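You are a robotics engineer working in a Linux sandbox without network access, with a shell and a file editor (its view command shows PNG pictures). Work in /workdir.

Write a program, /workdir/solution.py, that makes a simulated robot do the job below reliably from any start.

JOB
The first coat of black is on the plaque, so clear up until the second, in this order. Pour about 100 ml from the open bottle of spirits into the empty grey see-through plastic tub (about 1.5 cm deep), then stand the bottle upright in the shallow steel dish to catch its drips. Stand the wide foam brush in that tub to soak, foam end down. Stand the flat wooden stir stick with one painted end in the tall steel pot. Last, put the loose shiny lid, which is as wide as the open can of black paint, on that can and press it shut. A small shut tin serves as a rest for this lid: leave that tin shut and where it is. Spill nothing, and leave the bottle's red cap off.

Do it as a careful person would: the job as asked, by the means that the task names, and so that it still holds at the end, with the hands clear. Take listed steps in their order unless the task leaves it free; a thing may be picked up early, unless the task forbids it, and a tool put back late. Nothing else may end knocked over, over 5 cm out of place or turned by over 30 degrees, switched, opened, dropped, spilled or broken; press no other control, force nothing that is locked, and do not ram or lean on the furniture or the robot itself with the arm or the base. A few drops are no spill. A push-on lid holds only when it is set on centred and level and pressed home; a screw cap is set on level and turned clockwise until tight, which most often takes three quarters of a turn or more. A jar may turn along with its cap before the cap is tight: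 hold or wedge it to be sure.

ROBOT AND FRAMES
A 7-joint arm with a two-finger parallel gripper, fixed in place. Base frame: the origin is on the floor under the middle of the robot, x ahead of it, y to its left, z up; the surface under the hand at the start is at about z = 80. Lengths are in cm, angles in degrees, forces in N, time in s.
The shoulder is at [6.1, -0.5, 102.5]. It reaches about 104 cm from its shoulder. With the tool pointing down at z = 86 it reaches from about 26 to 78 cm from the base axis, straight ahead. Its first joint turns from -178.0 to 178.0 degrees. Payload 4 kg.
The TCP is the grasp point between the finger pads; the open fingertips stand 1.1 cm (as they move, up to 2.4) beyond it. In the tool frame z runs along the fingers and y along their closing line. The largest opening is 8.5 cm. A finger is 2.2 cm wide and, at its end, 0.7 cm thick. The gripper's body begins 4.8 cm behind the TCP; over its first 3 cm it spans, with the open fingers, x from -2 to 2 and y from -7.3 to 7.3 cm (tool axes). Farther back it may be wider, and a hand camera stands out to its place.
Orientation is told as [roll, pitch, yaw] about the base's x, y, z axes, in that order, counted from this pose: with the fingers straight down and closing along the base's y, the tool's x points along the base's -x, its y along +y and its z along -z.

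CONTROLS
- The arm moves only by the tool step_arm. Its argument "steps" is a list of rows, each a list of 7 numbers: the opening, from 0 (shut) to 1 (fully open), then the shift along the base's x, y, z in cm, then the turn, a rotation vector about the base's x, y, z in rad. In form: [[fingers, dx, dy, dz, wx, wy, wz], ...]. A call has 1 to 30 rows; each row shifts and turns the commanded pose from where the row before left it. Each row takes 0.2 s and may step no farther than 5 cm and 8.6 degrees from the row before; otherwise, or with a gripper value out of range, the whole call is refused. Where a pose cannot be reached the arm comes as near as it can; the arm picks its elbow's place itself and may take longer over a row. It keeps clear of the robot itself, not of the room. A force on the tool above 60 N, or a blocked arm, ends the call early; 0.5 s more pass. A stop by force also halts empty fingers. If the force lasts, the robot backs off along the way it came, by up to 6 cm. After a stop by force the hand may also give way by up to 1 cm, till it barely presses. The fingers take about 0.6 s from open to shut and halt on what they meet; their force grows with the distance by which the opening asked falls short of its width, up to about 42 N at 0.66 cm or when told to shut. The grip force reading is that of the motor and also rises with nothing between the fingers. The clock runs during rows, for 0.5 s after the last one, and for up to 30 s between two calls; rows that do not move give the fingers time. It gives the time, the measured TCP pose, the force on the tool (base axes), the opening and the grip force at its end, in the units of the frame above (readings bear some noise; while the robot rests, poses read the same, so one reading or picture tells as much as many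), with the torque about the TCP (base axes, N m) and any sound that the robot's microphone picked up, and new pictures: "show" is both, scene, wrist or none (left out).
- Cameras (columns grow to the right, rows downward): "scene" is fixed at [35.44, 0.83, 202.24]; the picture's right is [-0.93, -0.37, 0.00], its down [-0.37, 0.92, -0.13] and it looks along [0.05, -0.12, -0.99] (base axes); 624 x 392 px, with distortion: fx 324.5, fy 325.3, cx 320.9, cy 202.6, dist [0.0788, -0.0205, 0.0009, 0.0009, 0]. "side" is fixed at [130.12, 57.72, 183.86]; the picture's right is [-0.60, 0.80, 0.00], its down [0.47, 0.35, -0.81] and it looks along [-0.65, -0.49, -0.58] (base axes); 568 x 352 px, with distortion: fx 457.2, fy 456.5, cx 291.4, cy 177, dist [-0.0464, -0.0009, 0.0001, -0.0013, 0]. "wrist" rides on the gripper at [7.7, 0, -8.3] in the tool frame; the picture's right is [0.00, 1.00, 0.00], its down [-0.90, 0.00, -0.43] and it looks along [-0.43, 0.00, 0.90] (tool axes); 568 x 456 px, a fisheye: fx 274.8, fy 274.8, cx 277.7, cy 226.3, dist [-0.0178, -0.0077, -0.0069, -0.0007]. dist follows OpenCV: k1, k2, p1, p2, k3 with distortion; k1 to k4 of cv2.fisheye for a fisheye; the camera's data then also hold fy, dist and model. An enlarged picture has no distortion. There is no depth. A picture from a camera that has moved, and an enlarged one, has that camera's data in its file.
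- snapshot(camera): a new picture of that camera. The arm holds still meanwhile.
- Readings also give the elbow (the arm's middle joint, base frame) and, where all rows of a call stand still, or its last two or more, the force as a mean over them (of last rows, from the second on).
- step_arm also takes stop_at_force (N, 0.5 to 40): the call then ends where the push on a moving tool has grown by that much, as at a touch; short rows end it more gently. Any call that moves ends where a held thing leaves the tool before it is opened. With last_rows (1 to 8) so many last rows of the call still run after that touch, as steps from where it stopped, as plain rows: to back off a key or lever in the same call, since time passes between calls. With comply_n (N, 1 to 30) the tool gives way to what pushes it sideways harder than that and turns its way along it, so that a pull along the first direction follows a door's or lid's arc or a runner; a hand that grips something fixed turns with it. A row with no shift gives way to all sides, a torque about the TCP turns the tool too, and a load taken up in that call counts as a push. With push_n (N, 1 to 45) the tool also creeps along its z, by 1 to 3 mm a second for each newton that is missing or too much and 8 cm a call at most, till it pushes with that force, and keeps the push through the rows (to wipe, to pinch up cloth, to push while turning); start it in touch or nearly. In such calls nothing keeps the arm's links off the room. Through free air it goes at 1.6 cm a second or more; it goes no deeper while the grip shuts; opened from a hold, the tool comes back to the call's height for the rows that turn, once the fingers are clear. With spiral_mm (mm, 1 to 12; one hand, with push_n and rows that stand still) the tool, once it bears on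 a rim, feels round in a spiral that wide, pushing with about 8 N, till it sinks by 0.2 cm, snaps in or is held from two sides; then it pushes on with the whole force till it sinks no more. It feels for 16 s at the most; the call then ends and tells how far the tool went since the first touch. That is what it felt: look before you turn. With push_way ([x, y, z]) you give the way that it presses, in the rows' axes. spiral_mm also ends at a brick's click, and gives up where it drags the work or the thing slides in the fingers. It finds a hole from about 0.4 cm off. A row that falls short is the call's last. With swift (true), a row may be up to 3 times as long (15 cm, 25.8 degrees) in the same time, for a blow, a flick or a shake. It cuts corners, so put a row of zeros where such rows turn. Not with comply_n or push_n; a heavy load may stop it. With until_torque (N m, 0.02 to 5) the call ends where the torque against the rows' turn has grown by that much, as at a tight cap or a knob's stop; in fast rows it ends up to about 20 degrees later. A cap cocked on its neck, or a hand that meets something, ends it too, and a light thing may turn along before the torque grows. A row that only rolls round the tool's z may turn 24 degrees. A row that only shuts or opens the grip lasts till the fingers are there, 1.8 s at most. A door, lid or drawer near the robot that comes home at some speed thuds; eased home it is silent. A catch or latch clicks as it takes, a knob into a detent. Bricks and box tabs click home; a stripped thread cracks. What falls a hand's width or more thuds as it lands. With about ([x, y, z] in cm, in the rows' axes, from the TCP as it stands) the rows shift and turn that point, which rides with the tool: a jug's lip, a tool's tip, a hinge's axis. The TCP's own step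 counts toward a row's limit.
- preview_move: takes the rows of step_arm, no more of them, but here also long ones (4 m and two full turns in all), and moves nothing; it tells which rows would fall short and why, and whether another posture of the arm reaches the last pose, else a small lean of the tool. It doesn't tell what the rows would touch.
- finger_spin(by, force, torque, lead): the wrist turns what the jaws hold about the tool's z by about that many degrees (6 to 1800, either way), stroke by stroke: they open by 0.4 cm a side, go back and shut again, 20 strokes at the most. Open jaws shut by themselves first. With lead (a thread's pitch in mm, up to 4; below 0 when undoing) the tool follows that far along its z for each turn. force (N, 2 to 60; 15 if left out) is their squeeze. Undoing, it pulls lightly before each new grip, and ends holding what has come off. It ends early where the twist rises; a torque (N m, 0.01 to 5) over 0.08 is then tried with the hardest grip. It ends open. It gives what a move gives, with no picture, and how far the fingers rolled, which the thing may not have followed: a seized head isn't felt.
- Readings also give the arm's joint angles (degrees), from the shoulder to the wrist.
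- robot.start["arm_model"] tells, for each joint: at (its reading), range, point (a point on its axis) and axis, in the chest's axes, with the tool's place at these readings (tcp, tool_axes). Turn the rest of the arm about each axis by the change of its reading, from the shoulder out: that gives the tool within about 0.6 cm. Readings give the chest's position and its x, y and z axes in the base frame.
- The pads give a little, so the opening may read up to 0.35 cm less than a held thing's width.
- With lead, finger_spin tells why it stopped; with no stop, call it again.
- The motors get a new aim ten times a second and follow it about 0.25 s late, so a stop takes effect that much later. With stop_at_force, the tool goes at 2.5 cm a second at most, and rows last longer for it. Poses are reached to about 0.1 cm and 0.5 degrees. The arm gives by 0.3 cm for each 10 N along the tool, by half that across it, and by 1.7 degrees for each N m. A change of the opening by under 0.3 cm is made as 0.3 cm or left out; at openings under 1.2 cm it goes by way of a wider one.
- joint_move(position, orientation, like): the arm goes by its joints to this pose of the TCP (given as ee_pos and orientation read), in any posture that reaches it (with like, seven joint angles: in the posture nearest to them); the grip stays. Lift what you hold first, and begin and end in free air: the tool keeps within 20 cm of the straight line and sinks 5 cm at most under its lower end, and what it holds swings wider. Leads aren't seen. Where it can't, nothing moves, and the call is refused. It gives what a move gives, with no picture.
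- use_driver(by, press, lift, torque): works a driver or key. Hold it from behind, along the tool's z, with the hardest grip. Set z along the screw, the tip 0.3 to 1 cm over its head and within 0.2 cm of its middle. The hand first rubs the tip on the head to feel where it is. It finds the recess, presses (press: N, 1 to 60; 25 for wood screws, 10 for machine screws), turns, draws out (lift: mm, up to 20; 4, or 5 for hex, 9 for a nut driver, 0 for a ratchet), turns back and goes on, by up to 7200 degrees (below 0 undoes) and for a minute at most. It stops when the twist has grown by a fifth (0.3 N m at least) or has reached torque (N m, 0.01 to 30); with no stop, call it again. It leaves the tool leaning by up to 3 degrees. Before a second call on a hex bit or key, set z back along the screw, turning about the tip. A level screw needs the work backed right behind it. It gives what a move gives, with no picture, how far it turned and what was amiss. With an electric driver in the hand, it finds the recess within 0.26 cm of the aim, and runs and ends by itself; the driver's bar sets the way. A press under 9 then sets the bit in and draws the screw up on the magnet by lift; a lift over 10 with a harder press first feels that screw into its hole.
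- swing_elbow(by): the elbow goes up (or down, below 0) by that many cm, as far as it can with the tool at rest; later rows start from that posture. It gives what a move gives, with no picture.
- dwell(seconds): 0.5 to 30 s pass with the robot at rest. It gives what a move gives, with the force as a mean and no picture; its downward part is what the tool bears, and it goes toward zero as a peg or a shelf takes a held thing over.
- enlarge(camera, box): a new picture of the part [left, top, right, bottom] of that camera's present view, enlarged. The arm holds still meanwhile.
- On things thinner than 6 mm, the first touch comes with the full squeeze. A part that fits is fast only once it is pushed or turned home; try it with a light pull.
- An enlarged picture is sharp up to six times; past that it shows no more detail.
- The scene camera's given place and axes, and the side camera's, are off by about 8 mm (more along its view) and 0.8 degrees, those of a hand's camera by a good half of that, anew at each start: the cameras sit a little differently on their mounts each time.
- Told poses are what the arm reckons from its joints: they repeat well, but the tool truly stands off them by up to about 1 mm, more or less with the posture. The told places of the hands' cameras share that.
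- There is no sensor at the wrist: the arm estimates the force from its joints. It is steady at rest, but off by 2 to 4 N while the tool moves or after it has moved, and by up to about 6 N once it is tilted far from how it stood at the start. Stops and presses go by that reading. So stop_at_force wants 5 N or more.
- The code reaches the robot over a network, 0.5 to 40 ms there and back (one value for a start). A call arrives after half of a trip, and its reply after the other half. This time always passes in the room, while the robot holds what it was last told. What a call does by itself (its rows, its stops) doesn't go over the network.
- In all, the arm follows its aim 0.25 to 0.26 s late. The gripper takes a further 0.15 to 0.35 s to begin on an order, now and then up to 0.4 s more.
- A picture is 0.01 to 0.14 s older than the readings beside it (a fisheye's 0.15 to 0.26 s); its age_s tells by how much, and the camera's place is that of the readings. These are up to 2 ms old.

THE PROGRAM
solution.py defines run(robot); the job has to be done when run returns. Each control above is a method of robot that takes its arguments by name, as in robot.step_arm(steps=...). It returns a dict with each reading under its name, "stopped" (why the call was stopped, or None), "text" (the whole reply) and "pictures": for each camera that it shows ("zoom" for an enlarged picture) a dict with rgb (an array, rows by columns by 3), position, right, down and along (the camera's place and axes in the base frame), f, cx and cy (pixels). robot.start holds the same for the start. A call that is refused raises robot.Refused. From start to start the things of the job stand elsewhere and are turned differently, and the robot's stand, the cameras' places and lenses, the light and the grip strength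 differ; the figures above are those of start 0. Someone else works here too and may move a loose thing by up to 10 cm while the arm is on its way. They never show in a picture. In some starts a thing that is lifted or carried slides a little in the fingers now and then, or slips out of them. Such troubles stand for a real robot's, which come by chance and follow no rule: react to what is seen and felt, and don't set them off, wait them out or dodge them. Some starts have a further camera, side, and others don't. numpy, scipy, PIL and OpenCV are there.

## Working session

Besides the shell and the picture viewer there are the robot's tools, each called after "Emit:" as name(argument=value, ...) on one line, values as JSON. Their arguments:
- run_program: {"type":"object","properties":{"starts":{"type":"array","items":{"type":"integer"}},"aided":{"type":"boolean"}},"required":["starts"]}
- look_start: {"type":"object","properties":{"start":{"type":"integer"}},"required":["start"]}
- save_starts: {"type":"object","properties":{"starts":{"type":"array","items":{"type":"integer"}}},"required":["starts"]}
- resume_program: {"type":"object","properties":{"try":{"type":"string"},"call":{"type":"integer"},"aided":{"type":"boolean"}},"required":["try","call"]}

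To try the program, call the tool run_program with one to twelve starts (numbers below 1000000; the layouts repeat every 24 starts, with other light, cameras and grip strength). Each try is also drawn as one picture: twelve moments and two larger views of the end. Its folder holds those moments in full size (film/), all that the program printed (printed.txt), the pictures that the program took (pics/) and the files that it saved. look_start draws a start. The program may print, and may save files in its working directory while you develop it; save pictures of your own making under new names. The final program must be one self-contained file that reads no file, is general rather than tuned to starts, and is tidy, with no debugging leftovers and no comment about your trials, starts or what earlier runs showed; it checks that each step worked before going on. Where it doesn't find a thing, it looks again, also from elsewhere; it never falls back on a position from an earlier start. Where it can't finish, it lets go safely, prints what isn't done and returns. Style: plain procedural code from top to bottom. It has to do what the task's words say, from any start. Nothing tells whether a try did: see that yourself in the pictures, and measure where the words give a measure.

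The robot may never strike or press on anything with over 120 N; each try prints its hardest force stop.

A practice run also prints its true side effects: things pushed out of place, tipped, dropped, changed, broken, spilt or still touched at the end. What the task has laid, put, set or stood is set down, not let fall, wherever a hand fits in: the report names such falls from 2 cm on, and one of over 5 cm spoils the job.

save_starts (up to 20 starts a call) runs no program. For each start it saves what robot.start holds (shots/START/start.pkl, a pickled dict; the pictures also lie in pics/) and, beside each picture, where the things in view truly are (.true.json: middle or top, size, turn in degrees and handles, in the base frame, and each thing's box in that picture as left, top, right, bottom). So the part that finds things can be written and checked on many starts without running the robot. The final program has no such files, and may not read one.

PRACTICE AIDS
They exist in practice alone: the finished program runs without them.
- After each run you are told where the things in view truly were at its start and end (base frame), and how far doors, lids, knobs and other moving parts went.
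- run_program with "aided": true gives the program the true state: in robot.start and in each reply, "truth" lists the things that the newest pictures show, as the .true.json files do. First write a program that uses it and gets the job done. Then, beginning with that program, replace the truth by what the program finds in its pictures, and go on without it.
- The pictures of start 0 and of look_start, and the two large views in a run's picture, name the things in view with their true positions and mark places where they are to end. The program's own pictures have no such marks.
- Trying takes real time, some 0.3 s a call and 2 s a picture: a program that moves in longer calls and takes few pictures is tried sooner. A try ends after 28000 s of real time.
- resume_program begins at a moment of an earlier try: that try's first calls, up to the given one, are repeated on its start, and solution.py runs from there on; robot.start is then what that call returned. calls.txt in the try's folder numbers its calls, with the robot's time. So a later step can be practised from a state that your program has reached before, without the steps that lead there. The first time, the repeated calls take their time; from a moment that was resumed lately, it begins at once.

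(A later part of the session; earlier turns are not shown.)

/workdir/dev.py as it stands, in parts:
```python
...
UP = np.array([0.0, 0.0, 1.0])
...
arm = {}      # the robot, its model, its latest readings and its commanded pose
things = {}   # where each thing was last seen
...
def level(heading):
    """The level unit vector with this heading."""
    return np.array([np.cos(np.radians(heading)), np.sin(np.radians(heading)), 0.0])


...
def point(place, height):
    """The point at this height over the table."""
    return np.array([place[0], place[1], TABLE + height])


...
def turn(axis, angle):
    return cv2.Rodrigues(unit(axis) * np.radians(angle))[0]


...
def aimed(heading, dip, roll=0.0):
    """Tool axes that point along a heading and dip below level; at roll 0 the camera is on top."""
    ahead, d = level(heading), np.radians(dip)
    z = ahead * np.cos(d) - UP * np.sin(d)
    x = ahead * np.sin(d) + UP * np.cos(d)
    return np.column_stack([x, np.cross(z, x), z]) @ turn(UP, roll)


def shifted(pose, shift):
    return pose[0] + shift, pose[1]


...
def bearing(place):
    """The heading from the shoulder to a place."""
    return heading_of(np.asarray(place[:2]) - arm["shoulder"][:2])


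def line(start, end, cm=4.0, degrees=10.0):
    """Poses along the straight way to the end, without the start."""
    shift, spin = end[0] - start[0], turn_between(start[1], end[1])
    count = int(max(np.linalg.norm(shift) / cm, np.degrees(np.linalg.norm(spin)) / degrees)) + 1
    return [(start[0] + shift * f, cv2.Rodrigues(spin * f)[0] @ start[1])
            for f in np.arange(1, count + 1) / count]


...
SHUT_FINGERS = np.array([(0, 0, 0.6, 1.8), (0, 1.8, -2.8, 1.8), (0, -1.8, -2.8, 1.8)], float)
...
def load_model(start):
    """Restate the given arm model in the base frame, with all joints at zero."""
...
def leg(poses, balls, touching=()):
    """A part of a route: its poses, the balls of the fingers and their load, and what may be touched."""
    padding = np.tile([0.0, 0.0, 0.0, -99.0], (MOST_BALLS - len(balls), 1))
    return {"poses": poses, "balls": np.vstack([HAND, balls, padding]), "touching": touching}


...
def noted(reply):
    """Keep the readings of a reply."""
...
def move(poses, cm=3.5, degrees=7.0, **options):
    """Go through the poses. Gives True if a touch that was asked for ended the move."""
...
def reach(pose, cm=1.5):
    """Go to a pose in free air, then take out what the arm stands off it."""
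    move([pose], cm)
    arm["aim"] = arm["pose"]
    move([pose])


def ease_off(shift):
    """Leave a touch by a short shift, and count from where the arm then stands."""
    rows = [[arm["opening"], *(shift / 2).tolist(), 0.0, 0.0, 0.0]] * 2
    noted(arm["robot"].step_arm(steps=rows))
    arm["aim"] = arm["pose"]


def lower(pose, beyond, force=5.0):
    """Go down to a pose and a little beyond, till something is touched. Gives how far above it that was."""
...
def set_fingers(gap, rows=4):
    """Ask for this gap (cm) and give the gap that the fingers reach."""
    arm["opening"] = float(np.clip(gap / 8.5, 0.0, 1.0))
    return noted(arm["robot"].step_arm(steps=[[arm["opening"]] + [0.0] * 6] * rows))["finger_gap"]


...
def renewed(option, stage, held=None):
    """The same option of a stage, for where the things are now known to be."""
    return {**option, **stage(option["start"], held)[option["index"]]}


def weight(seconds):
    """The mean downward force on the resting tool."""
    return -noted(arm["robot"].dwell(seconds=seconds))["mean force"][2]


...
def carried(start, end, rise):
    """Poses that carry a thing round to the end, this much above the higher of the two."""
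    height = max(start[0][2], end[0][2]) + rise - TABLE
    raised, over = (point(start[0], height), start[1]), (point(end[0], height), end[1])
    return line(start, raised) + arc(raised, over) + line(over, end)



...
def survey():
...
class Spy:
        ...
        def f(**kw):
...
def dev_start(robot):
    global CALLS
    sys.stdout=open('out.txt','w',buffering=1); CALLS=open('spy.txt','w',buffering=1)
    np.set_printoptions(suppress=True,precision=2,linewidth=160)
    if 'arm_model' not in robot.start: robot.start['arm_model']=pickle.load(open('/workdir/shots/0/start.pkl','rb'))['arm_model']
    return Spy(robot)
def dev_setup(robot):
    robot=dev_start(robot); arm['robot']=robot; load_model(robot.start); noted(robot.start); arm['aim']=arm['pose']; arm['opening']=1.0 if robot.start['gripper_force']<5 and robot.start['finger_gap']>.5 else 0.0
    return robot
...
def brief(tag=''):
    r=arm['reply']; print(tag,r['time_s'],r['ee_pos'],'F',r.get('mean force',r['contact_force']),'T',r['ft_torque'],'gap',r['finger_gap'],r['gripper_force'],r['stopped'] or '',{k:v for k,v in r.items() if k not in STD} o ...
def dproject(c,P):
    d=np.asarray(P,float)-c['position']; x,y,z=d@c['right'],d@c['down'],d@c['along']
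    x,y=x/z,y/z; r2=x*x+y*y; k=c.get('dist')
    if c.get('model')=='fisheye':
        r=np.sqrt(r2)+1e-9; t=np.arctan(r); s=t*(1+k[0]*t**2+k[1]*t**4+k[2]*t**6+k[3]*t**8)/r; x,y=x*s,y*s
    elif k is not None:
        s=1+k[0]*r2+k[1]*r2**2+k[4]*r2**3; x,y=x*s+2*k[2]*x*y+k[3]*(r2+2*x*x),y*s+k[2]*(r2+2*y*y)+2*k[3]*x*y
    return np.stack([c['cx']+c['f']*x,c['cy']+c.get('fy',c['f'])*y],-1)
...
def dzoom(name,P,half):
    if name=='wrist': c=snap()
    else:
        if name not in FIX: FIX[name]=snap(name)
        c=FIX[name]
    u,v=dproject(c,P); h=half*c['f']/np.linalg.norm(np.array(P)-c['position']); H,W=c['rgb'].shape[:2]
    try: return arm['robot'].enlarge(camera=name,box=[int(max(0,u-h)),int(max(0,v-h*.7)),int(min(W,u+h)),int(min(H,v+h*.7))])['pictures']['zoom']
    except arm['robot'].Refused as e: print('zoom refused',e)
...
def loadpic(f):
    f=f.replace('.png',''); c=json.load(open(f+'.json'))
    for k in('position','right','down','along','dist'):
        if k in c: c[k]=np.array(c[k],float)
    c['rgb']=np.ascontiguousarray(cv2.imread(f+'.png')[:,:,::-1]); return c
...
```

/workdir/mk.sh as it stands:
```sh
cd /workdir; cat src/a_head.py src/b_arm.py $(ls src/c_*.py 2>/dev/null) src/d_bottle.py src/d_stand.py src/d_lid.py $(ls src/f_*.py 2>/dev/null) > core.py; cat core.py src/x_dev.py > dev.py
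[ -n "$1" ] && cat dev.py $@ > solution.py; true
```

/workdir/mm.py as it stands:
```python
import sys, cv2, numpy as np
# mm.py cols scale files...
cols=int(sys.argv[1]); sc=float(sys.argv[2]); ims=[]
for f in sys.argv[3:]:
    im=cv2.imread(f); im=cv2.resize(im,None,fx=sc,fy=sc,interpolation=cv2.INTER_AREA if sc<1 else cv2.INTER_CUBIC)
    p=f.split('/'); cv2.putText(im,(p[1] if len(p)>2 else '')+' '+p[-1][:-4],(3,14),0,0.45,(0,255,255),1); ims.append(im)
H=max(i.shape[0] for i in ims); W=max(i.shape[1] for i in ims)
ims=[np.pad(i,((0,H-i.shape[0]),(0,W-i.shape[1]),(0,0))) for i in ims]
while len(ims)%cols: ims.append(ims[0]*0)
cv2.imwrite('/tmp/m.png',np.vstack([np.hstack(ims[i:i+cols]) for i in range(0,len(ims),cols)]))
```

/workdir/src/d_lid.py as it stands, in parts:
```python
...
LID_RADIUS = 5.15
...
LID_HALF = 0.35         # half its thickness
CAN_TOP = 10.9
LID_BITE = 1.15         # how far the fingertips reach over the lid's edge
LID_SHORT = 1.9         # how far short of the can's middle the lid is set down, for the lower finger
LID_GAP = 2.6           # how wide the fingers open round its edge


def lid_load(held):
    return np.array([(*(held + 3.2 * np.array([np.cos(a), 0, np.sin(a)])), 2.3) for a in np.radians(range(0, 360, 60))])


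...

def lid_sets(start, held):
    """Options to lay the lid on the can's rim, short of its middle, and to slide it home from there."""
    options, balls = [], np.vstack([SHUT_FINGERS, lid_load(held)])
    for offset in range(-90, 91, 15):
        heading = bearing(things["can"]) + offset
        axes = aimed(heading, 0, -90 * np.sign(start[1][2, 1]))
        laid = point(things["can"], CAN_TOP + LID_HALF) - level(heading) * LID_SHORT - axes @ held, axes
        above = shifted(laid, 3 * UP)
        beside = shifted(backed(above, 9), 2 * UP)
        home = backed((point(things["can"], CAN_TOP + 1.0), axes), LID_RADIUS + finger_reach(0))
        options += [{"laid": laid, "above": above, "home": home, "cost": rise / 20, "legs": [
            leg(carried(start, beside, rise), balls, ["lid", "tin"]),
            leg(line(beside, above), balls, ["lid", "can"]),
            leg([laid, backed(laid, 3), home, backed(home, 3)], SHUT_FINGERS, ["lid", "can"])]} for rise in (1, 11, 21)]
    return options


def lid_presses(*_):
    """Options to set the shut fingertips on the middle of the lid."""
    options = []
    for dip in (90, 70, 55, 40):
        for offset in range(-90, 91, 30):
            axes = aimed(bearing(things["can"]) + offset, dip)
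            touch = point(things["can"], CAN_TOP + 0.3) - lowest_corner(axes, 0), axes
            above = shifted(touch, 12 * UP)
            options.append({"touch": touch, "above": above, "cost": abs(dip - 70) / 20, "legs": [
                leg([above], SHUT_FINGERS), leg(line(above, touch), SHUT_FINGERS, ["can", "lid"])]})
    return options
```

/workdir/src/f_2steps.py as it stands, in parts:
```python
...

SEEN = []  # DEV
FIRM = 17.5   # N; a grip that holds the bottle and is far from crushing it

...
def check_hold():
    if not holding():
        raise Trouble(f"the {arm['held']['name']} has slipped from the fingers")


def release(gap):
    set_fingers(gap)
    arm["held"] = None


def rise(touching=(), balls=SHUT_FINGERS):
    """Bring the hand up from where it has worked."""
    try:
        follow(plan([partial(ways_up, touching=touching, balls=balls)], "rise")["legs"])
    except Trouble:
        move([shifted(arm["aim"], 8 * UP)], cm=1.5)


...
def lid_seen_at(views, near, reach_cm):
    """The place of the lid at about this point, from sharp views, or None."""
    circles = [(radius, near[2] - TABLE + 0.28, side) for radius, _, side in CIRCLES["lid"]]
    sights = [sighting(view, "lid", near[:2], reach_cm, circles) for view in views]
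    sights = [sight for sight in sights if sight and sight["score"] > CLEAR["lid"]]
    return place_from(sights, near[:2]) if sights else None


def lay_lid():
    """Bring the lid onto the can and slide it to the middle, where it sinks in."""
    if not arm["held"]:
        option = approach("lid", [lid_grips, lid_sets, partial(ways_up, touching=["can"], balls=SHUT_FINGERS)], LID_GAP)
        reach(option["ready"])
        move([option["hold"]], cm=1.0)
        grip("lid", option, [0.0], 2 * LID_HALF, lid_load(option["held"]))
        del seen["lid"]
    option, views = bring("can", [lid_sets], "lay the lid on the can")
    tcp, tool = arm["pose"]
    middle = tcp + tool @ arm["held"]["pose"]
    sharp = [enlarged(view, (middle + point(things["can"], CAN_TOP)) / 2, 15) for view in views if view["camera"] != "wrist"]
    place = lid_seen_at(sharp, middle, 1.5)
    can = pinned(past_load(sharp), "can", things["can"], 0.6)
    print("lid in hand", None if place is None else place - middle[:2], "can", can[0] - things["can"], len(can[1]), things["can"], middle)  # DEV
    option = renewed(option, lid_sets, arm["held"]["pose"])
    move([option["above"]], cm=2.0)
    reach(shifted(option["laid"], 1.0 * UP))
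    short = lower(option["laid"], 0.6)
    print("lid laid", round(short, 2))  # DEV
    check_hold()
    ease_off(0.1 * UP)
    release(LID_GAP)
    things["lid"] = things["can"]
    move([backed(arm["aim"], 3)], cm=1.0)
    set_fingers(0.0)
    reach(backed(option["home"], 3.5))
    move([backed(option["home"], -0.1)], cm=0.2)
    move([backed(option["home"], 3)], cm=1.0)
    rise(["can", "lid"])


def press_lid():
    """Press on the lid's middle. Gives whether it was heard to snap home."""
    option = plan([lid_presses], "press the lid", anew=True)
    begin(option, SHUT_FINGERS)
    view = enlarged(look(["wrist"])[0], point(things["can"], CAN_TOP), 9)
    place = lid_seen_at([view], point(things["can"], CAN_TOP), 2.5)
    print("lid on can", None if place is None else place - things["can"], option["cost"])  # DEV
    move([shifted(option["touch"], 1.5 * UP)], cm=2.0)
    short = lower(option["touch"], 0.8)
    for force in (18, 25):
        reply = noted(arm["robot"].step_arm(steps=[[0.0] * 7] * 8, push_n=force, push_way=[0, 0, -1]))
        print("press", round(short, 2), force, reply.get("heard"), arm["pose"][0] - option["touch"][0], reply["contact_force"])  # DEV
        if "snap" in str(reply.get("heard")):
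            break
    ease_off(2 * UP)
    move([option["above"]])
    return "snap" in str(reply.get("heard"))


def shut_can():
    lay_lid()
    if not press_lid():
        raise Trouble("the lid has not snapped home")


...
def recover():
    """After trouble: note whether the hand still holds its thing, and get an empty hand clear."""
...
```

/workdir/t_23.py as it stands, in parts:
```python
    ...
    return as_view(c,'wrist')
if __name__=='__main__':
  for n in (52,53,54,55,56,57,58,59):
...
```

View /tmp/m.png

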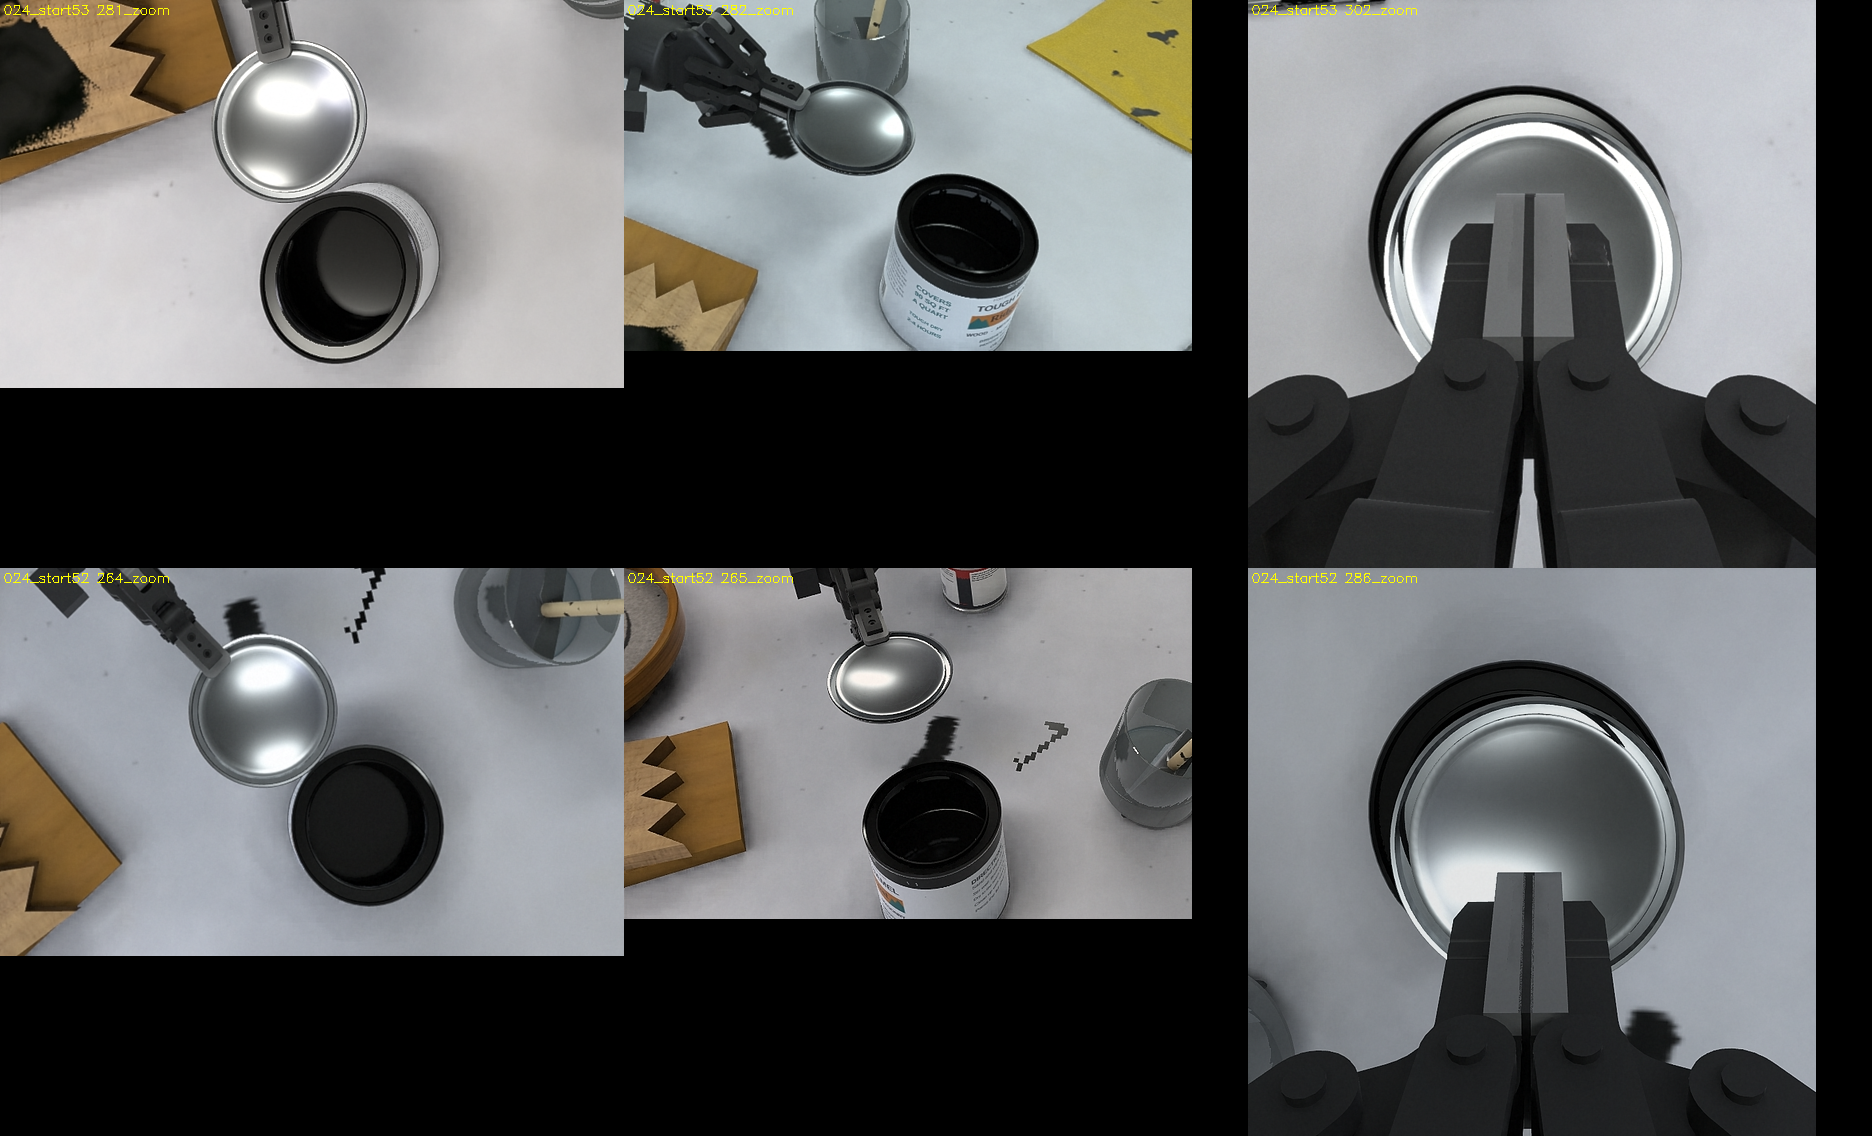

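```bash
cd /workdir
python - <<'EOF'
p='src/d_lid.py'; s=open(p).read()
s=s.replace('''CAN_TOP = 10.9
''','''CAN_TOP, CAN_SEAT = 10.9, 10.5   # the heights of the can's lip and of the seat within it
''')
s=s.replace('''LID_SHORT = 1.9         # how far short of the can's middle the lid is set down, for the lower finger
LID_GAP = 2.6           # how wide the fingers open round its edge
''','''LID_GAP = 2.6           # how wide the fingers open to take it
LID_LOOSE = 2.0         # and to let it go
''')
a=s.index('def lid_sets'); b=s.index('def lid_presses')
s=s[:a]+'''def lid_sets(start, held):
    """Options to set the lid's far edge on the can's seat and to let its near edge slide off the lower finger.

    The opened hand tips down, so that the finger is a ramp and does not drag the lid away. It nudges
    the lid up to the far lip and then draws back.
    """
    options, balls = [], np.vstack([SHUT_FINGERS, lid_load(held)])
    for heading in bearing(things["can"]) + np.arange(-90, 91, 15):
        ahead, roll, over = level(heading), -90 * np.sign(start[1][2, 1]), aimed(heading, 14)[:, 0]
        axes, tipping = aimed(heading, 14, roll), turn(level(heading + 90), 26)
        far_edge = point(things["can"], CAN_SEAT + 0.1) + (LID_RADIUS - 0.45) * ahead
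        middle = far_edge - LID_RADIUS * axes[:, 2] + LID_HALF * over
        laid, near_edge = (middle - axes @ held, axes), middle - LID_RADIUS * axes[:, 2] - LID_LOOSE / 2 * over
        tipped = near_edge + tipping @ (laid[0] - near_edge), tipping @ axes
        freeing = [tipped, shifted(tipped, 0.8 * ahead), shifted(tipped, 0.3 * UP - 3 * ahead)]
        above, level_axes = shifted(laid, 2.5 * UP), aimed(heading, 0, roll)
        beside = point(things["can"], CAN_TOP + 5) - 11 * ahead - level_axes @ held, level_axes
        options += [{"laid": laid, "above": above, "freeing": freeing, "cost": rise / 20, "legs": [
            leg(carried(start, beside, rise), balls, ["lid", "tin"]),
            leg(line(beside, above), balls, ["lid", "can"]),
            leg(line(laid, tipped) + freeing[1:], SHUT_FINGERS, ["lid", "can"])]} for rise in (1, 11, 21)]
    return options


'''+s[b:]
open(p,'w').write(s)

p='src/f_2steps.py'; s=open(p).read()
a=s.index('    option = renewed(option, lid_sets'); b=s.index('def press_lid')
s=s[:a]+'''    option = renewed(option, lid_sets, arm["held"]["pose"])
    move([option["above"]], cm=2.0, degrees=4)
    reach(shifted(option["laid"], 0.8 * UP))
    move([option["laid"]], cm=0.3)
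    check_hold()
    dev_pic()  # DEV
    release(LID_LOOSE)
    dev_pic()  # DEV
    things["lid"] = things["can"]
    for pose in option["freeing"]:
        move([pose], cm=0.3, degrees=3)
        dev_pic()  # DEV
    rise(["can", "lid"])
    set_fingers(0.0)


'''+s[b:]
s=s.replace('"""Bring the lid onto the can and slide it to the middle, where it sinks in."""','"""Bring the lid onto the can."""')
s=s.replace("place = lid_seen_at([view], point(things[\"can\"], CAN_TOP), 2.5)","place = lid_seen_at([view], point(things[\"can\"], CAN_SEAT + LID_HALF), 2.5)")
s=s.replace("SEEN = []  # DEV","SEEN = []  # DEV\ndef dev_pic(): pass  # DEV")
open(p,'w').write(s)
EOF
cat > src/e15.py <<'EOF'
def dev_pic():
    weight(.5); dzoom('wrist',point(things['can'],11),9)
def run(robot):
    import traceback
    robot=dev_start(robot)
    try:
        arm.update(robot=robot, held=None, opening=1.0, cameras=["wrist"] + [c for c in ("scene", "side") if c in robot.start["pictures"]])
        load_model(robot.start); noted(robot.start); arm["aim"]=arm["pose"]
        survey()
        for k in range(3):
            try: shut_can(); print('OK'); break
            except Trouble as e:
                print(e); recover()
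                if 'snapped' in str(e): break
    except Exception: print(traceback.format_exc()[-1500:])
EOF
sh mk.sh src/e15.py && python -c "import solution"
```

```text
(no output)
```

Emit:
run_program(starts=[48,52,53,55,56,57], aided=true)

```text
start 48: the program ran to its end; ended at 112 s after 84 calls; force stops 0; side effects: none; picture: runs/025_start48/film.png
truly, at the start (base frame, cm): spirits bottle middle [59.1, 28.1, 92.1], turned -37.0 degrees; rinsing tub middle [55.2, 4.0, 84.7], turned 128.0 degrees; dish top [30.5, 14.7, 80.4], turned -19.0 degrees; wide foam brush middle [61.3, -28.2, 80.8], turned -114.0 degrees; stir stick middle [46.0, -2.0, 80.2], turned -90.0 degrees; brush pot middle [27.5, -49.2, 85.2], turned -129.0 degrees; black enamel can middle [80.4, -13.8, 85.4], turned -111.0 degrees; steel parts dish middle [30.5, 14.7, 82.0], turned -19.0 degrees; black enamel can lid middle [38.0, -25.0, 87.9], turned -90.0 degrees; lid middle [50.0, 30.0, 81.1], turned -90.0 degrees; small enamel tin middle [38.0, -25.0, 83.5], turned -90.0 degrees
truly, at the end (base frame, cm): spirits bottle middle [59.1, 28.1, 92.1], turned -37.0 degrees; rinsing tub middle [55.2, 4.0, 84.7], turned 128.0 degrees; dish top [30.5, 14.7, 80.4], turned -19.0 degrees; wide foam brush middle [61.3, -28.2, 80.8], turned -114.0 degrees; stir stick middle [46.0, -2.0, 80.2], turned -90.0 degrees; brush pot middle [27.5, -49.2, 85.2], turned -129.0 degrees; black enamel can middle [80.5, -13.8, 85.4], turned -110.0 degrees; black enamel can lid middle [80.5, -13.8, 90.8], turned -74.0 degrees; paint can key middle [100.0, -10.2, 80.3], turned -90.0 degrees; wide foam brush head middle [57.9, -35.8, 81.1]; dust rag middle [80.2, 23.3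, 80.3], its own corners [[65.9, 36.0, 80.3], [67.3, 10.0, 80.4], [93.6, 11.2, 80.3], [92.1, 37.1, 80.4]], 100% lying open
truly, parts that move: turntable tray turns from 0 (shut) to 360 (open) degrees: -0 at the start, -0 to -0 on the way, -0 at the end

start 52: the program ran to its end; ended at 127 s after 86 calls; force stops 0; side effects: none; picture: runs/025_start52/film.png
truly, at the start (base frame, cm): spirits bottle middle [77.7, -8.4, 92.1], turned 46.0 degrees; rinsing tub middle [60.3, -27.4, 84.7], turned 48.0 degrees; dish top [52.5, 12.8, 80.4], turned 60.0 degrees; wide foam brush middle [42.3, -36.1, 80.8], turned 22.0 degrees; stir stick middle [53.7, -10.6, 80.2], turned -136.0 degrees; brush pot middle [1.3, -39.6, 85.2], turned -170.0 degrees; black enamel can middle [58.7, -48.1, 85.4], turned -13.0 degrees; black enamel can lid middle [26.9, -26.9, 87.9], turned -135.0 degrees; small enamel tin middle [26.9, -26.9, 83.5], turned -135.0 degrees; wide foam brush head middle [50.1, -33.0, 81.1]
truly, at the end (base frame, cm): spirits bottle middle [77.7, -8.4, 92.1], turned 46.0 degrees; rinsing tub middle [60.3, -27.4, 84.7], turned 48.0 degrees; dish top [52.5, 12.8, 80.4], turned 60.0 degrees; wide foam brush middle [42.3, -36.1, 80.8], turned 22.0 degrees; stir stick middle [53.7, -10.6, 80.2], turned -136.0 degrees; brush pot middle [1.3, -39.6, 85.2], turned -170.0 degrees; black enamel can middle [58.8, -48.1, 85.4], turned -13.0 degrees; black enamel can lid middle [58.8, -48.1, 90.8], turned -134.0 degrees; wide foam brush head middle [50.1, -33.0, 81.1]; paint can key middle [81.2, -60.2, 80.3], turned -135.0 degrees; lid middle [26.9, -26.9, 87.3], turned -135.0 degrees; small enamel tin middle [26.9, -26.9, 83.5],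 turned -135.0 degrees
truly, parts that move: turntable tray turns from 0 (shut) to 360 (open) degrees: -0 at the start, -0 to -0 on the way, -0 at the end

start 53: the program ran to its end; ended at 115 s after 85 calls; force stops 0; side effects: none; picture: runs/025_start53/film.png
truly, at the start (base frame, cm): spirits bottle middle [60.5, -26.8, 92.1], turned 147.0 degrees; rinsing tub middle [50.1, -35.1, 84.7], turned -95.0 degrees; dish top [53.0, 14.2, 80.4], turned -121.0 degrees; wide foam brush middle [25.0, -44.6, 80.8], turned -166.0 degrees; stir stick middle [45.3, -19.8, 80.2], turned -135.0 degrees; brush pot middle [4.6, -49.1, 85.2], turned -72.0 degrees; black enamel can middle [57.4, -63.3, 85.4], turned 53.0 degrees; black enamel can lid middle [23.3, -30.4, 87.9], turned -135.0 degrees; small enamel tin middle [23.3, -30.4, 83.5], turned -135.0 degrees; wide foam brush head middle [16.9, -46.6, 81.1]
truly, at the end (base frame, cm): spirits bottle middle [60.5, -26.8, 92.1], turned 147.0 degrees; rinsing tub middle [50.1, -35.1, 84.7], turned -95.0 degrees; dish top [53.0, 14.2, 80.4], turned -121.0 degrees; wide foam brush middle [25.0, -44.6, 80.8], turned -166.0 degrees; stir stick middle [45.3, -19.8, 80.2], turned -135.0 degrees; brush pot middle [4.6, -49.1, 85.2], turned -72.0 degrees; black enamel can middle [57.5, -63.3, 85.4], turned 52.0 degrees; black enamel can lid middle [57.5, -63.3, 90.8], turned -164.0 degrees; paint can key middle [77.7, -63.7, 80.3], turned -135.0 degrees; half-painted plaque middle [26.7, -84.6, 82.8], turned -113.0 degrees; scrap pine board middle [28.2, -84.8, 80.9], turned -113.0 degrees
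truly, parts that move: turntable tray turns from 0 (shut) to 360 (open) degrees: -0 at the start, -0 to -0 on the way, -0 at the end

start 55: the program ran to its end; ended at 114 s after 85 calls; force stops 0; side effects: none; picture: runs/025_start55/film.png
truly, at the start (base frame, cm): spirits bottle middle [64.8, -13.0, 92.1], turned 39.0 degrees; rinsing tub middle [56.9, -26.6, 84.7], turned -76.0 degrees; dish top [47.7, 6.4, 80.4], turned 97.0 degrees; wide foam brush middle [20.7, -53.0, 80.8], turned -168.0 degrees; stir stick middle [41.2, -25.7, 80.2], turned -134.0 degrees; brush pot middle [4.7, -31.5, 85.2], turned -72.0 degrees; black enamel can middle [49.4, -53.8, 85.4], turned -121.0 degrees; black enamel can lid middle [23.3, -30.4, 87.9], turned -135.0 degrees; steel parts dish middle [47.7, 6.4, 82.0], turned 97.0 degrees; small enamel tin middle [23.3, -30.4, 83.5], turned -135.0 degrees
truly, at the end (base frame, cm): spirits bottle middle [64.8, -13.0, 92.1], turned 39.0 degrees; rinsing tub middle [56.9, -26.6, 84.7], turned -76.0 degrees; dish top [47.7, 6.4, 80.4], turned 97.0 degrees; wide foam brush middle [20.7, -53.0, 80.8], turned -168.0 degrees; stir stick middle [41.2, -25.7, 80.2], turned -134.0 degrees; brush pot middle [4.7, -31.5, 85.2], turned -72.0 degrees; black enamel can middle [49.5, -53.8, 85.4], turned -121.0 degrees; black enamel can lid middle [49.5, -53.7, 91.1], turned -109.0 degrees; lid middle [23.3, -30.4, 87.3], turned -135.0 degrees; paint can key middle [77.7, -63.7, 80.3], turned -135.0 degrees; small enamel tin middle [23.3, -30.4, 83.5], turned -135.0 degrees; wide foam brush head middle [12.5, -54.6, 81.1]; half-painted plaque middle [26.7, -84.6, 82.8], turned -113.0 degrees; scrap pine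 board middle [28.2, -84.8, 80.9], turned -113.0 degrees
truly, parts that move: turntable tray turns from 0 (shut) to 360 (open) degrees: 0 at the start, 0 to 0 on the way, 0 at the end

start 56: the program ran to its end; ended at 122 s after 85 calls; force stops 0; side effects: none; picture: runs/025_start56/film.png
truly, at the start (base frame, cm): spirits bottle middle [69.0, -12.0, 92.1], turned -135.0 degrees; rinsing tub middle [58.3, -25.1, 84.7], turned 16.0 degrees; dish top [49.6, 12.7, 80.4], turned -158.0 degrees; wide foam brush middle [36.8, -40.6, 80.8], turned -163.0 degrees; stir stick middle [48.8, -16.3, 80.2], turned -135.0 degrees; brush pot middle [9.3, -33.9, 85.2], turned -19.0 degrees; black enamel can middle [71.8, -51.4, 85.4], turned 1.0 degrees; black enamel can lid middle [26.9, -26.9, 87.9], turned -135.0 degrees; small enamel tin middle [26.9, -26.9, 83.5], turned -135.0 degrees; wide foam brush head middle [28.8, -43.1, 81.1]
truly, at the end (base frame, cm): spirits bottle middle [69.0, -12.0, 92.1], turned -135.0 degrees; rinsing tub middle [58.3, -25.1, 84.7], turned 16.0 degrees; dish top [49.6, 12.7, 80.4], turned -158.0 degrees; wide foam brush middle [36.8, -40.6, 80.8], turned -163.0 degrees; stir stick middle [48.8, -16.3, 80.2], turned -135.0 degrees; brush pot middle [9.3, -33.9, 85.2], turned -19.0 degrees; black enamel can middle [71.8, -51.4, 85.4], turned 1.0 degrees; black enamel can lid middle [71.8, -51.4, 90.8], turned -75.0 degrees; paint can key middle [81.2, -60.2, 80.3], turned -135.0 degrees; desk fan vanes middle [112.5, -50.6, 106.5], turned to 0.0 degrees (shut 0.0, open 180.0); dust rag middle [90.9, -22.5, 80.3], its own corners [[89.7, -3.4, 80.3], [72.4, -22.8, 80.4], [91.8, -40.6, 80.3], [109.1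, -21.2, 80.4]], 100% lying open; desk fan speed dial middle [109.8, -51.5, 84.7], turned to 0.0 degrees (shut 0.0, open 120.0)
truly, parts that move: desk fan speed dial turns from 0 (shut) to 120 (open) degrees: 0 at the start, 0 to 0 on the way, 0 at the end; desk fan vanes turns from 0 (shut) to 180 (open) degrees: 0 at the start, 0 to 0 on the way, 0 at the end

start 57: the program ran to its end; ended at 126 s after 87 calls; force stops 0; side effects: none; picture: runs/025_start57/film.png
truly, at the start (base frame, cm): spirits bottle middle [60.8, -28.0, 92.1], turned -126.0 degrees; rinsing tub middle [48.1, -38.2, 84.7], turned -46.0 degrees; dish top [40.4, -2.3, 80.4], turned 102.0 degrees; wide foam brush middle [33.1, -50.4, 80.8], turned 33.0 degrees; stir stick middle [48.8, -18.8, 80.2], turned 52.0 degrees; brush pot middle [-0.3, -35.7, 85.2], turned -108.0 degrees; black enamel can middle [53.8, -52.7, 85.4], turned 109.0 degrees; black enamel can lid middle [23.3, -30.4, 87.9], turned -135.0 degrees; small enamel tin middle [23.3, -30.4, 83.5], turned -135.0 degrees; wide foam brush head middle [40.1, -45.8, 81.2]; steel parts dish middle [40.4, -2.3, 82.0], turned 102.0 degrees
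truly, at the end (base frame, cm): spirits bottle middle [60.8, -28.0, 92.1], turned -126.0 degrees; rinsing tub middle [48.1, -38.2, 84.7], turned -46.0 degrees; dish top [40.4, -2.3, 80.4], turned 102.0 degrees; wide foam brush middle [33.1, -50.4, 80.8], turned 33.0 degrees; stir stick middle [48.8, -18.8, 80.2], turned 52.0 degrees; brush pot middle [-0.3, -35.7, 85.2], turned -108.0 degrees; black enamel can middle [53.9, -52.7, 85.4], turned 109.0 degrees; black enamel can lid middle [53.9, -52.7, 90.8], turned -122.0 degrees; wide foam brush head middle [40.1, -45.8, 81.2]; paint can key middle [77.7, -63.7, 80.3], turned -135.0 degrees; lid middle [23.3, -30.4, 87.3], turned -135.0 degrees; small enamel tin middle [23.3, -30.4, 83.5], turned -135.0 degrees
truly, parts that move: turntable tray turns from 0 (shut) to 360 (open) degrees: -0 at the start, -0 to -0 on the way, -0 at the end
```

```bash
cd /workdir; for d in runs/025*; do echo "== $d"; grep -v "^  pour\|^plan\|^  hold\|peeked\|^{\|^done" $d/out.txt | sed 's/array//g' | cut -c1-210; done; python mm.py 6 0.6 $(ls runs/025_start55/pics/*zoom.png | tail -6) $(ls runs/025_start53/pics/*zoom.png | tail -6)
```

```text
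== runs/025_start48
lid in hand [0.23 0.15] can [0.12 0.1 ] 2 [ 80.49 -13.71] [ 71.35 -19.95  95.92]
lid on can [ 0.09 -0.38] 0.75
press 0.01 18 snap [ 0.09 -0.05 -0.17] [-6.6, -0.2, 16.2]
OK
== runs/025_start52
lid in hand [ 0.29 -0.06] can [ 0.13 -0.07] 2 [ 58.78 -48.06] [ 47.71 -48.51  95.89]
lid on can [0.25 0.01] 0.0
press 0.02 18 snap [ 0.07 -0.06 -0.16] [-2.8, 4.9, 17.7]
OK
== runs/025_start53
lid in hand [0.08 0.2 ] can [ 0.06 -0.01] 2 [ 57.48 -63.29] [ 48.62 -56.89  95.9 ]
lid on can None 0.75
press 0.04 18 snap [ 0.04 -0.05 -0.03] [-1.3, 4.4, 17.7]
OK
== runs/025_start55
lid in hand [ 0.1  -0.02] can [ 0.1  -0.04] 2 [ 49.55 -53.78] [ 47.88 -42.86  95.99]
lid on can [ 0.1  -0.45] 0.0
press 0.24 18 None [ 0.06 -0.1   0.15] [-1.3, 4.1, 17.4]
press 0.24 25 None [ 0.11 -0.2   0.1 ] [-1.7, 4.4, 25.0]
the lid has not snapped home
== runs/025_start56
lid in hand [0.08 0.06] can [ 0.06 -0.11] 2 [ 71.89 -51.32] [ 63.18 -44.52  95.84]
lid on can None 1.5
press 0.05 18 None [ 0.03 -0.13 -0.08] [-4.4, 2.9, 18.0]
press 0.05 25 snap [ 0.05 -0.14 -0.17] [-7.7, 5.2, 25.2]
OK
== runs/025_start57
lid in hand [ 0.23 -0.17] can [ 0.09 -0.14] 2 [ 53.8  -52.57] [ 42.84 -52.07  95.91]
lid on can [ 0.38 -0.23] 0.0
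press 0.07 18 snap [ 0.02 -0.01 -0.1 ] [-3.8, 5.6, 16.7]
OK
```

View /tmp/m.png

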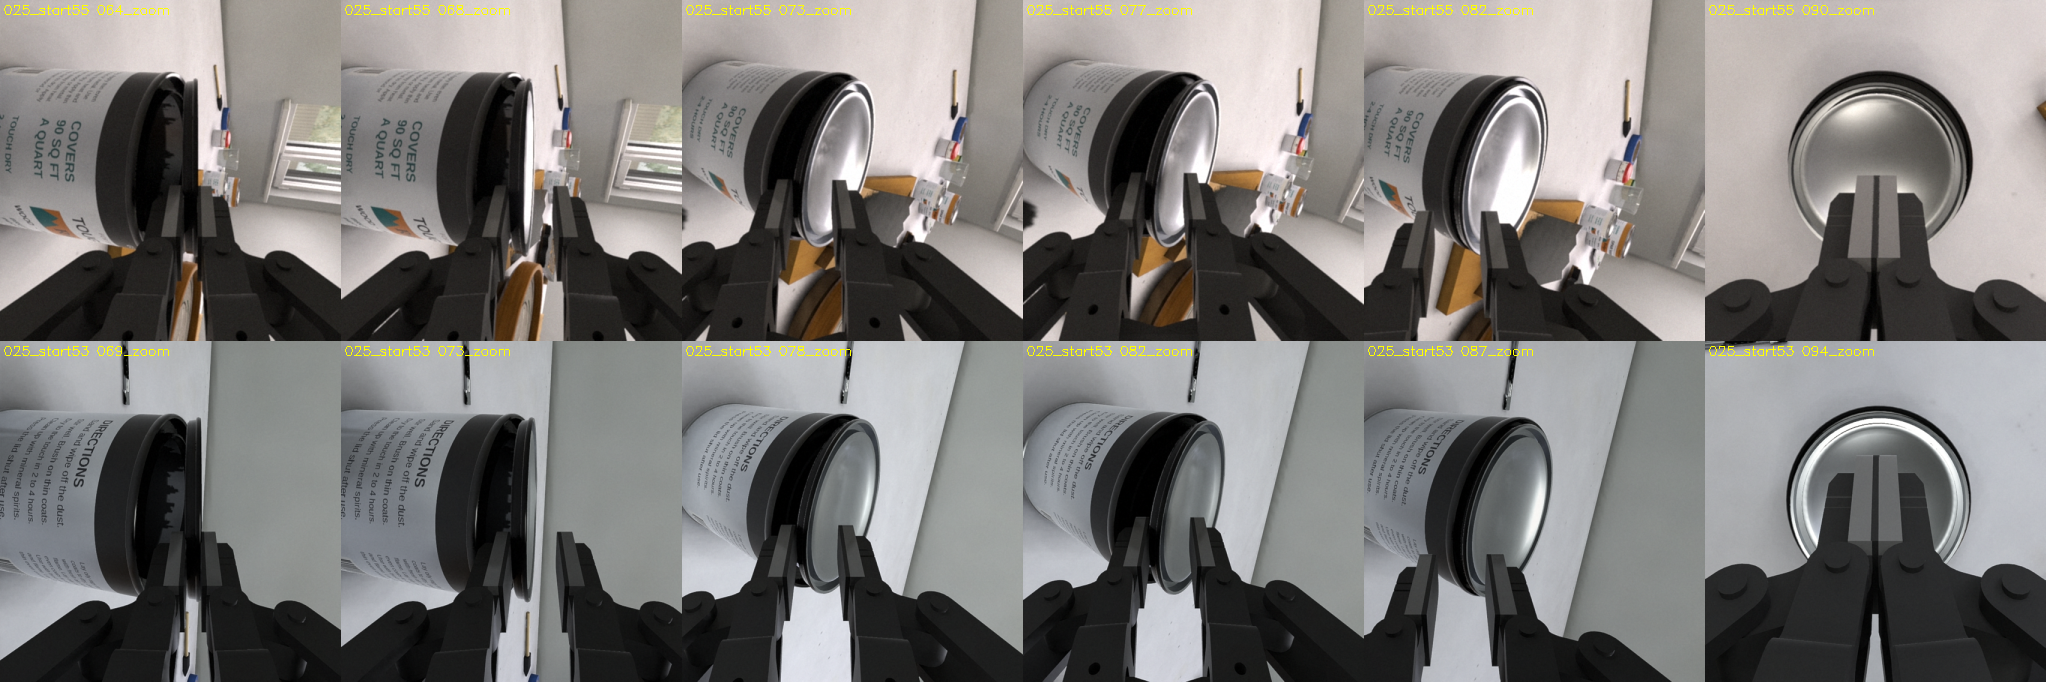

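```bash
cd /workdir && tail -8 runs/025_start55/calls.txt | cut -c1-150; cat > src/e16.py <<'EOF'
def run(robot):
    robot=dev_setup(robot); arm['opening']=0.0
    lower((arm['pose'][0]-12*UP,arm['pose'][1]),1.0)
    brief('touch')
    r=noted(robot.step_arm(steps=[[0.0]*7]*8,push_n=22,push_way=[0,0,-1],spiral_mm=6)); brief('spiral'); print(r['text'][:600])
    ease_off(2*UP)
EOF
sh mk.sh src/e16.py
```

```text
78 101.8 s enlarge
79 103.5 s step_arm
80 106.0 s step_arm
81 108.2 s step_arm
82 110.3 s step_arm
83 111.2 s step_arm
84 112.5 s step_arm
85 113.6 s dwell
```

Emit:
resume_program(try="025_start55", call=85, aided=true)

```text
start 55: the program ran to its end; ended at 137 s after 3 calls; force stops 0; side effects: none; picture: runs/026_start55/film.png
truly, at the start (base frame, cm): spirits bottle middle [64.8, -13.0, 92.1], turned 39.0 degrees; rinsing tub middle [56.9, -26.6, 84.7], turned -76.0 degrees; dish top [47.7, 6.4, 80.4], turned 97.0 degrees; wide foam brush middle [20.7, -53.0, 80.8], turned -168.0 degrees; stir stick middle [41.2, -25.7, 80.2], turned -134.0 degrees; brush pot middle [4.7, -31.5, 85.2], turned -72.0 degrees; black enamel can middle [49.4, -53.8, 85.4], turned -121.0 degrees; black enamel can lid middle [23.3, -30.4, 87.9], turned -135.0 degrees; steel parts dish middle [47.7, 6.4, 82.0], turned 97.0 degrees; small enamel tin middle [23.3, -30.4, 83.5], turned -135.0 degrees
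truly, at the end (base frame, cm): spirits bottle middle [64.8, -13.0, 92.1], turned 39.0 degrees; rinsing tub middle [56.9, -26.6, 84.7], turned -76.0 degrees; dish top [47.7, 6.4, 80.4], turned 97.0 degrees; wide foam brush middle [20.7, -53.0, 80.8], turned -168.0 degrees; stir stick middle [41.2, -25.7, 80.2], turned -134.0 degrees; brush pot middle [4.7, -31.5, 85.2], turned -72.0 degrees; black enamel can middle [50.0, -54.3, 85.4], turned -121.0 degrees; black enamel can lid middle [49.9, -54.3, 90.9], turned -109.0 degrees; paint can key middle [77.7, -63.7, 80.3], turned -135.0 degrees; lid middle [23.3, -30.4, 87.3], turned -135.0 degrees; small enamel tin middle [23.3, -30.4, 83.5], turned -135.0 degrees; wide foam brush head middle [12.5, -54.6, 81.1]; scrap pine board middle [28.2, -84.8, 80.9], turned -113.0 degrees; half-painted plaque middle [26.7, -84.6, 82.8], turned -113.0 degrees; turntable tray middle [10.3, -72.3, 85.1], turned to 0.0 degrees (shut 0.0, open 360.0)
truly, parts that move: turntable tray turns from 0 (shut) to 360 (open) degrees: 0 at the start, 0 to 0 on the way, 0 at the end
```

```bash
cd /workdir && cat runs/026*/out.txt
```

```text
touch 119.4 [49.59, -53.84, 93.86] F [1.2, 1.0, 1.9] T [0.13, 0.21, 0.26] gap 0.0 15.9 stopped in row 26: the force on the tool changed by as much as was asked; the commanded pose now lies on the row's line, as far along as the tool got {'stopped in row 26': "the force on the tool changed by as much as was asked; the commanded pose now lies on the row's line, as far along as the tool got"}
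spiral 136.5 [50.03, -54.34, 93.82] F [0.63, 1.5, 8.4] T [0.08, -0.05, 0.14] gap 0.0 16.0  {'the tool went since the first touch': [0.42, -0.49, -0.01]}
time_s: 136.5
ee_pos: [50.03, -54.34, 93.82]
orientation: [-0.7, 20.0, 129.3]
contact_force: [2.7, 4.4, 8.2]
mean force: [0.63, 1.5, 8.4]
ft_torque: [0.08, -0.05, 0.14]
finger_gap: 0.0
gripper_force: 16.0
joint angles: [-51.2, 44.4, 0.7, 63.6, -2.0, 52.1, 2.0]
elbow: [24.0, -23.3, 132.6]
joints allow a turn about the tool's z of: [200.0, -200.0]
the tool went since the first touch: [0.42, -0.49, -0.01]
chest position: [0.01, 0.02, 102.48]
chest axes: [[1.0, 0.0, 0.0], [0.0, 1.0, -0.0002], [0.0, 0.0002, 1.0]]
```

```bash
cd /workdir && grep -n "" runs/024_start56/spy.txt | sed -n '/stand_long (.brush/,/stand_long (.stick/p' | tail -16 | cut -c1-170; ls runs/024_start56/pics | tr '\n' ' ' | sed 's/[0-9]*_[a-z]*.json//g' | tail -c 700
```

```text
140:REFUSED joint_move {'position': [60.19238277043155, -26.00691214956424, 127.32098547696353], 'like': [-45.324898863965466, 11.267883007322183, 0.0035865033410216185, 
141:163 joint_move t=218.8 p=[66.69, -52.19, 134.79] o=[-82.9, -41.9, 44.4] F=[-6.4, 0.5, 3.5] gap=1.09 g=29.2 q=[-41, 25, -1, 70, -88, 0, -44]  
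142:REFUSED joint_move {'position': [62.2798082011968, -28.0577456616962, 128.88069943540432], 'like': [-44.99406890183328, 12.548953573744782, -0.1565330467703463, 78.19
143:REFUSED joint_move {'position': [60.19238277043155, -26.00691214956424, 127.32098547696353], 'like': [-45.324898863965466, 11.267883007322183, 0.0035865033410216185, 
144:164 joint_move t=221.2 p=[67.46, -37.35, 134.16] o=[-67.9, -52.5, 58.3] F=[-9.2, -2.5, 3.9] gap=1.09 g=29.8 q=[-42, 18, 2, 75, -69, 32, -72]  
145:165 joint_move t=223.2 p=[60.16, -26.03, 127.35] o=[-25.8, -54.2, 35.4] F=[-9.1, -1.8, 2.7] gap=1.09 g=29.6 q=[-43, 11, 3, 79, -52, 57, -96]  
146:166 joint_move t=224.4 p=[59.14, -24.92, 112.54] o=[-0.3, -48.8, 15.3] F=[-5.4, -0.3, 3.4] gap=1.09 g=29.9 q=[-43, 19, 3, 89, -53, 57, -95]  
147:167 dwell t=225.4 p=[59.15, -24.93, 112.56] o=[-0.4, -48.8, 15.3] F=[-5.49, -0.45, 3.66] gap=1.09 g=29.6 q=[-43, 19, 3, 89, -53, 57, -95]  
148:173 step_arm t=227.2 p=[58.74, -24.85, 109.25] o=[-2.5, -47.2, 17.1] F=[-6.3, -2.8, 2.8] gap=1.09 g=29.8 q=[-44, 19, 1, 93, -53, 52, -91]  
149:174 step_arm t=233.7 p=[58.82, -24.89, 94.85] o=[-2.5, -47.1, 17.1] F=[-6.5, -1.2, 3.4] gap=1.09 g=30.3 q=[-48, 31, -5, 106, -71, 38, -63]  
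150:175 step_arm t=235.7 p=[58.83, -24.87, 94.85] o=[-2.5, -47.1, 17.1] F=[-6.69, -1.43, 3.26] gap=4.96 g=0.1 q=[-48, 31, -5, 106, -71, 38, -63]  
151:176 step_arm t=237.2 p=[53.76, -26.07, 99.64] o=[-2.6, -47.1, 17.1] F=[-5.3, -2.1, 3.4] gap=4.96 g=0.0 q=[-52, 23, -2, 107, -64, 46, -68]  
152:# plan 
153:177 step_arm t=239.3 p=[53.76, -26.08, 113.64] o=[-2.5, -47.1, 17.1] F=[-6.4, -1.9, 2.3] gap=4.96 g=0.0 q=[-48, 14, 3, 92, -50, 61, -92]  
154:178 dwell t=240.4 p=[53.76, -26.08, 113.59] o=[-2.5, -47.1, 17.1] F=[-6.6, -1.83, 2.35] gap=4.96 g=0.0 q=[-48, 14, 3, 92, -50, 61, -92]  
155:# stand_long ('stick',)
 175_wrist.png  176_scene.png  177_side.png  199_wrist.png  200_scene.png  201_side.png  202_zoom.png  203_zoom.png  211_wrist.png  212_scene.png  213_side.png  215_wrist.png  216_scene.png  217_side.png  221_wrist.png  222_scene.png  223_side.png  226_wrist.png  227_scene.png  228_side.png  239_wrist.png  240_scene.png  241_side.png  242_zoom.png  243_zoom.png  250_wrist.png  251_scene.png  252_side.png  254_wrist.png  255_scene.png  256_side.png  258_wrist.png  262_wrist.png  263_scene.png  264_side.png  273_wrist.png  274_scene.png  275_side.png  278_wrist.png  279_scene.png  280_side.png  290_wrist.png  291_scene.png  292_side.png  293_zoom.png  294_zoom.png  313_wrist.png  314_zoom.png 
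```

```bash
cd /workdir && cat > t_30.py <<'EOF'
import sys
from dev import *
# crops around a point from given pictures
def crop(f,P,half,size=400):
    c=loadpic(f); u,v=dproject(c,P); h=half*c['f']/np.linalg.norm(np.array(P)-c['position'])
    M=np.array([[size/2/h,0,size/2-u*size/2/h],[0,size/2/h,size/2-v*size/2/h]])
    im=cv2.warpAffine(c['rgb'][:,:,::-1].copy(),M,(size,size),flags=cv2.INTER_CUBIC); cv2.putText(im,f[-26:],(2,12),0,.45,(0,255,255)); return im
if __name__=='__main__':
    P=eval(sys.argv[1]); half=float(sys.argv[2]); ims=[crop(f,P,half) for f in sys.argv[3:]]
    while len(ims)%4: ims.append(ims[0]*0)
    cv2.imwrite('/tmp/m.png',np.vstack([np.hstack(ims[i:i+4]) for i in range(0,len(ims),4)]))
EOF
P=runs/024_start56/pics; python t_30.py "[58.3,-25.1,88]" 14 $P/199_wrist.png $P/201_side.png $P/211_wrist.png $P/213_side.png $P/221_wrist.png $P/223_side.png $P/226_wrist.png $P/292_side.png
```

```text
(no output)
```

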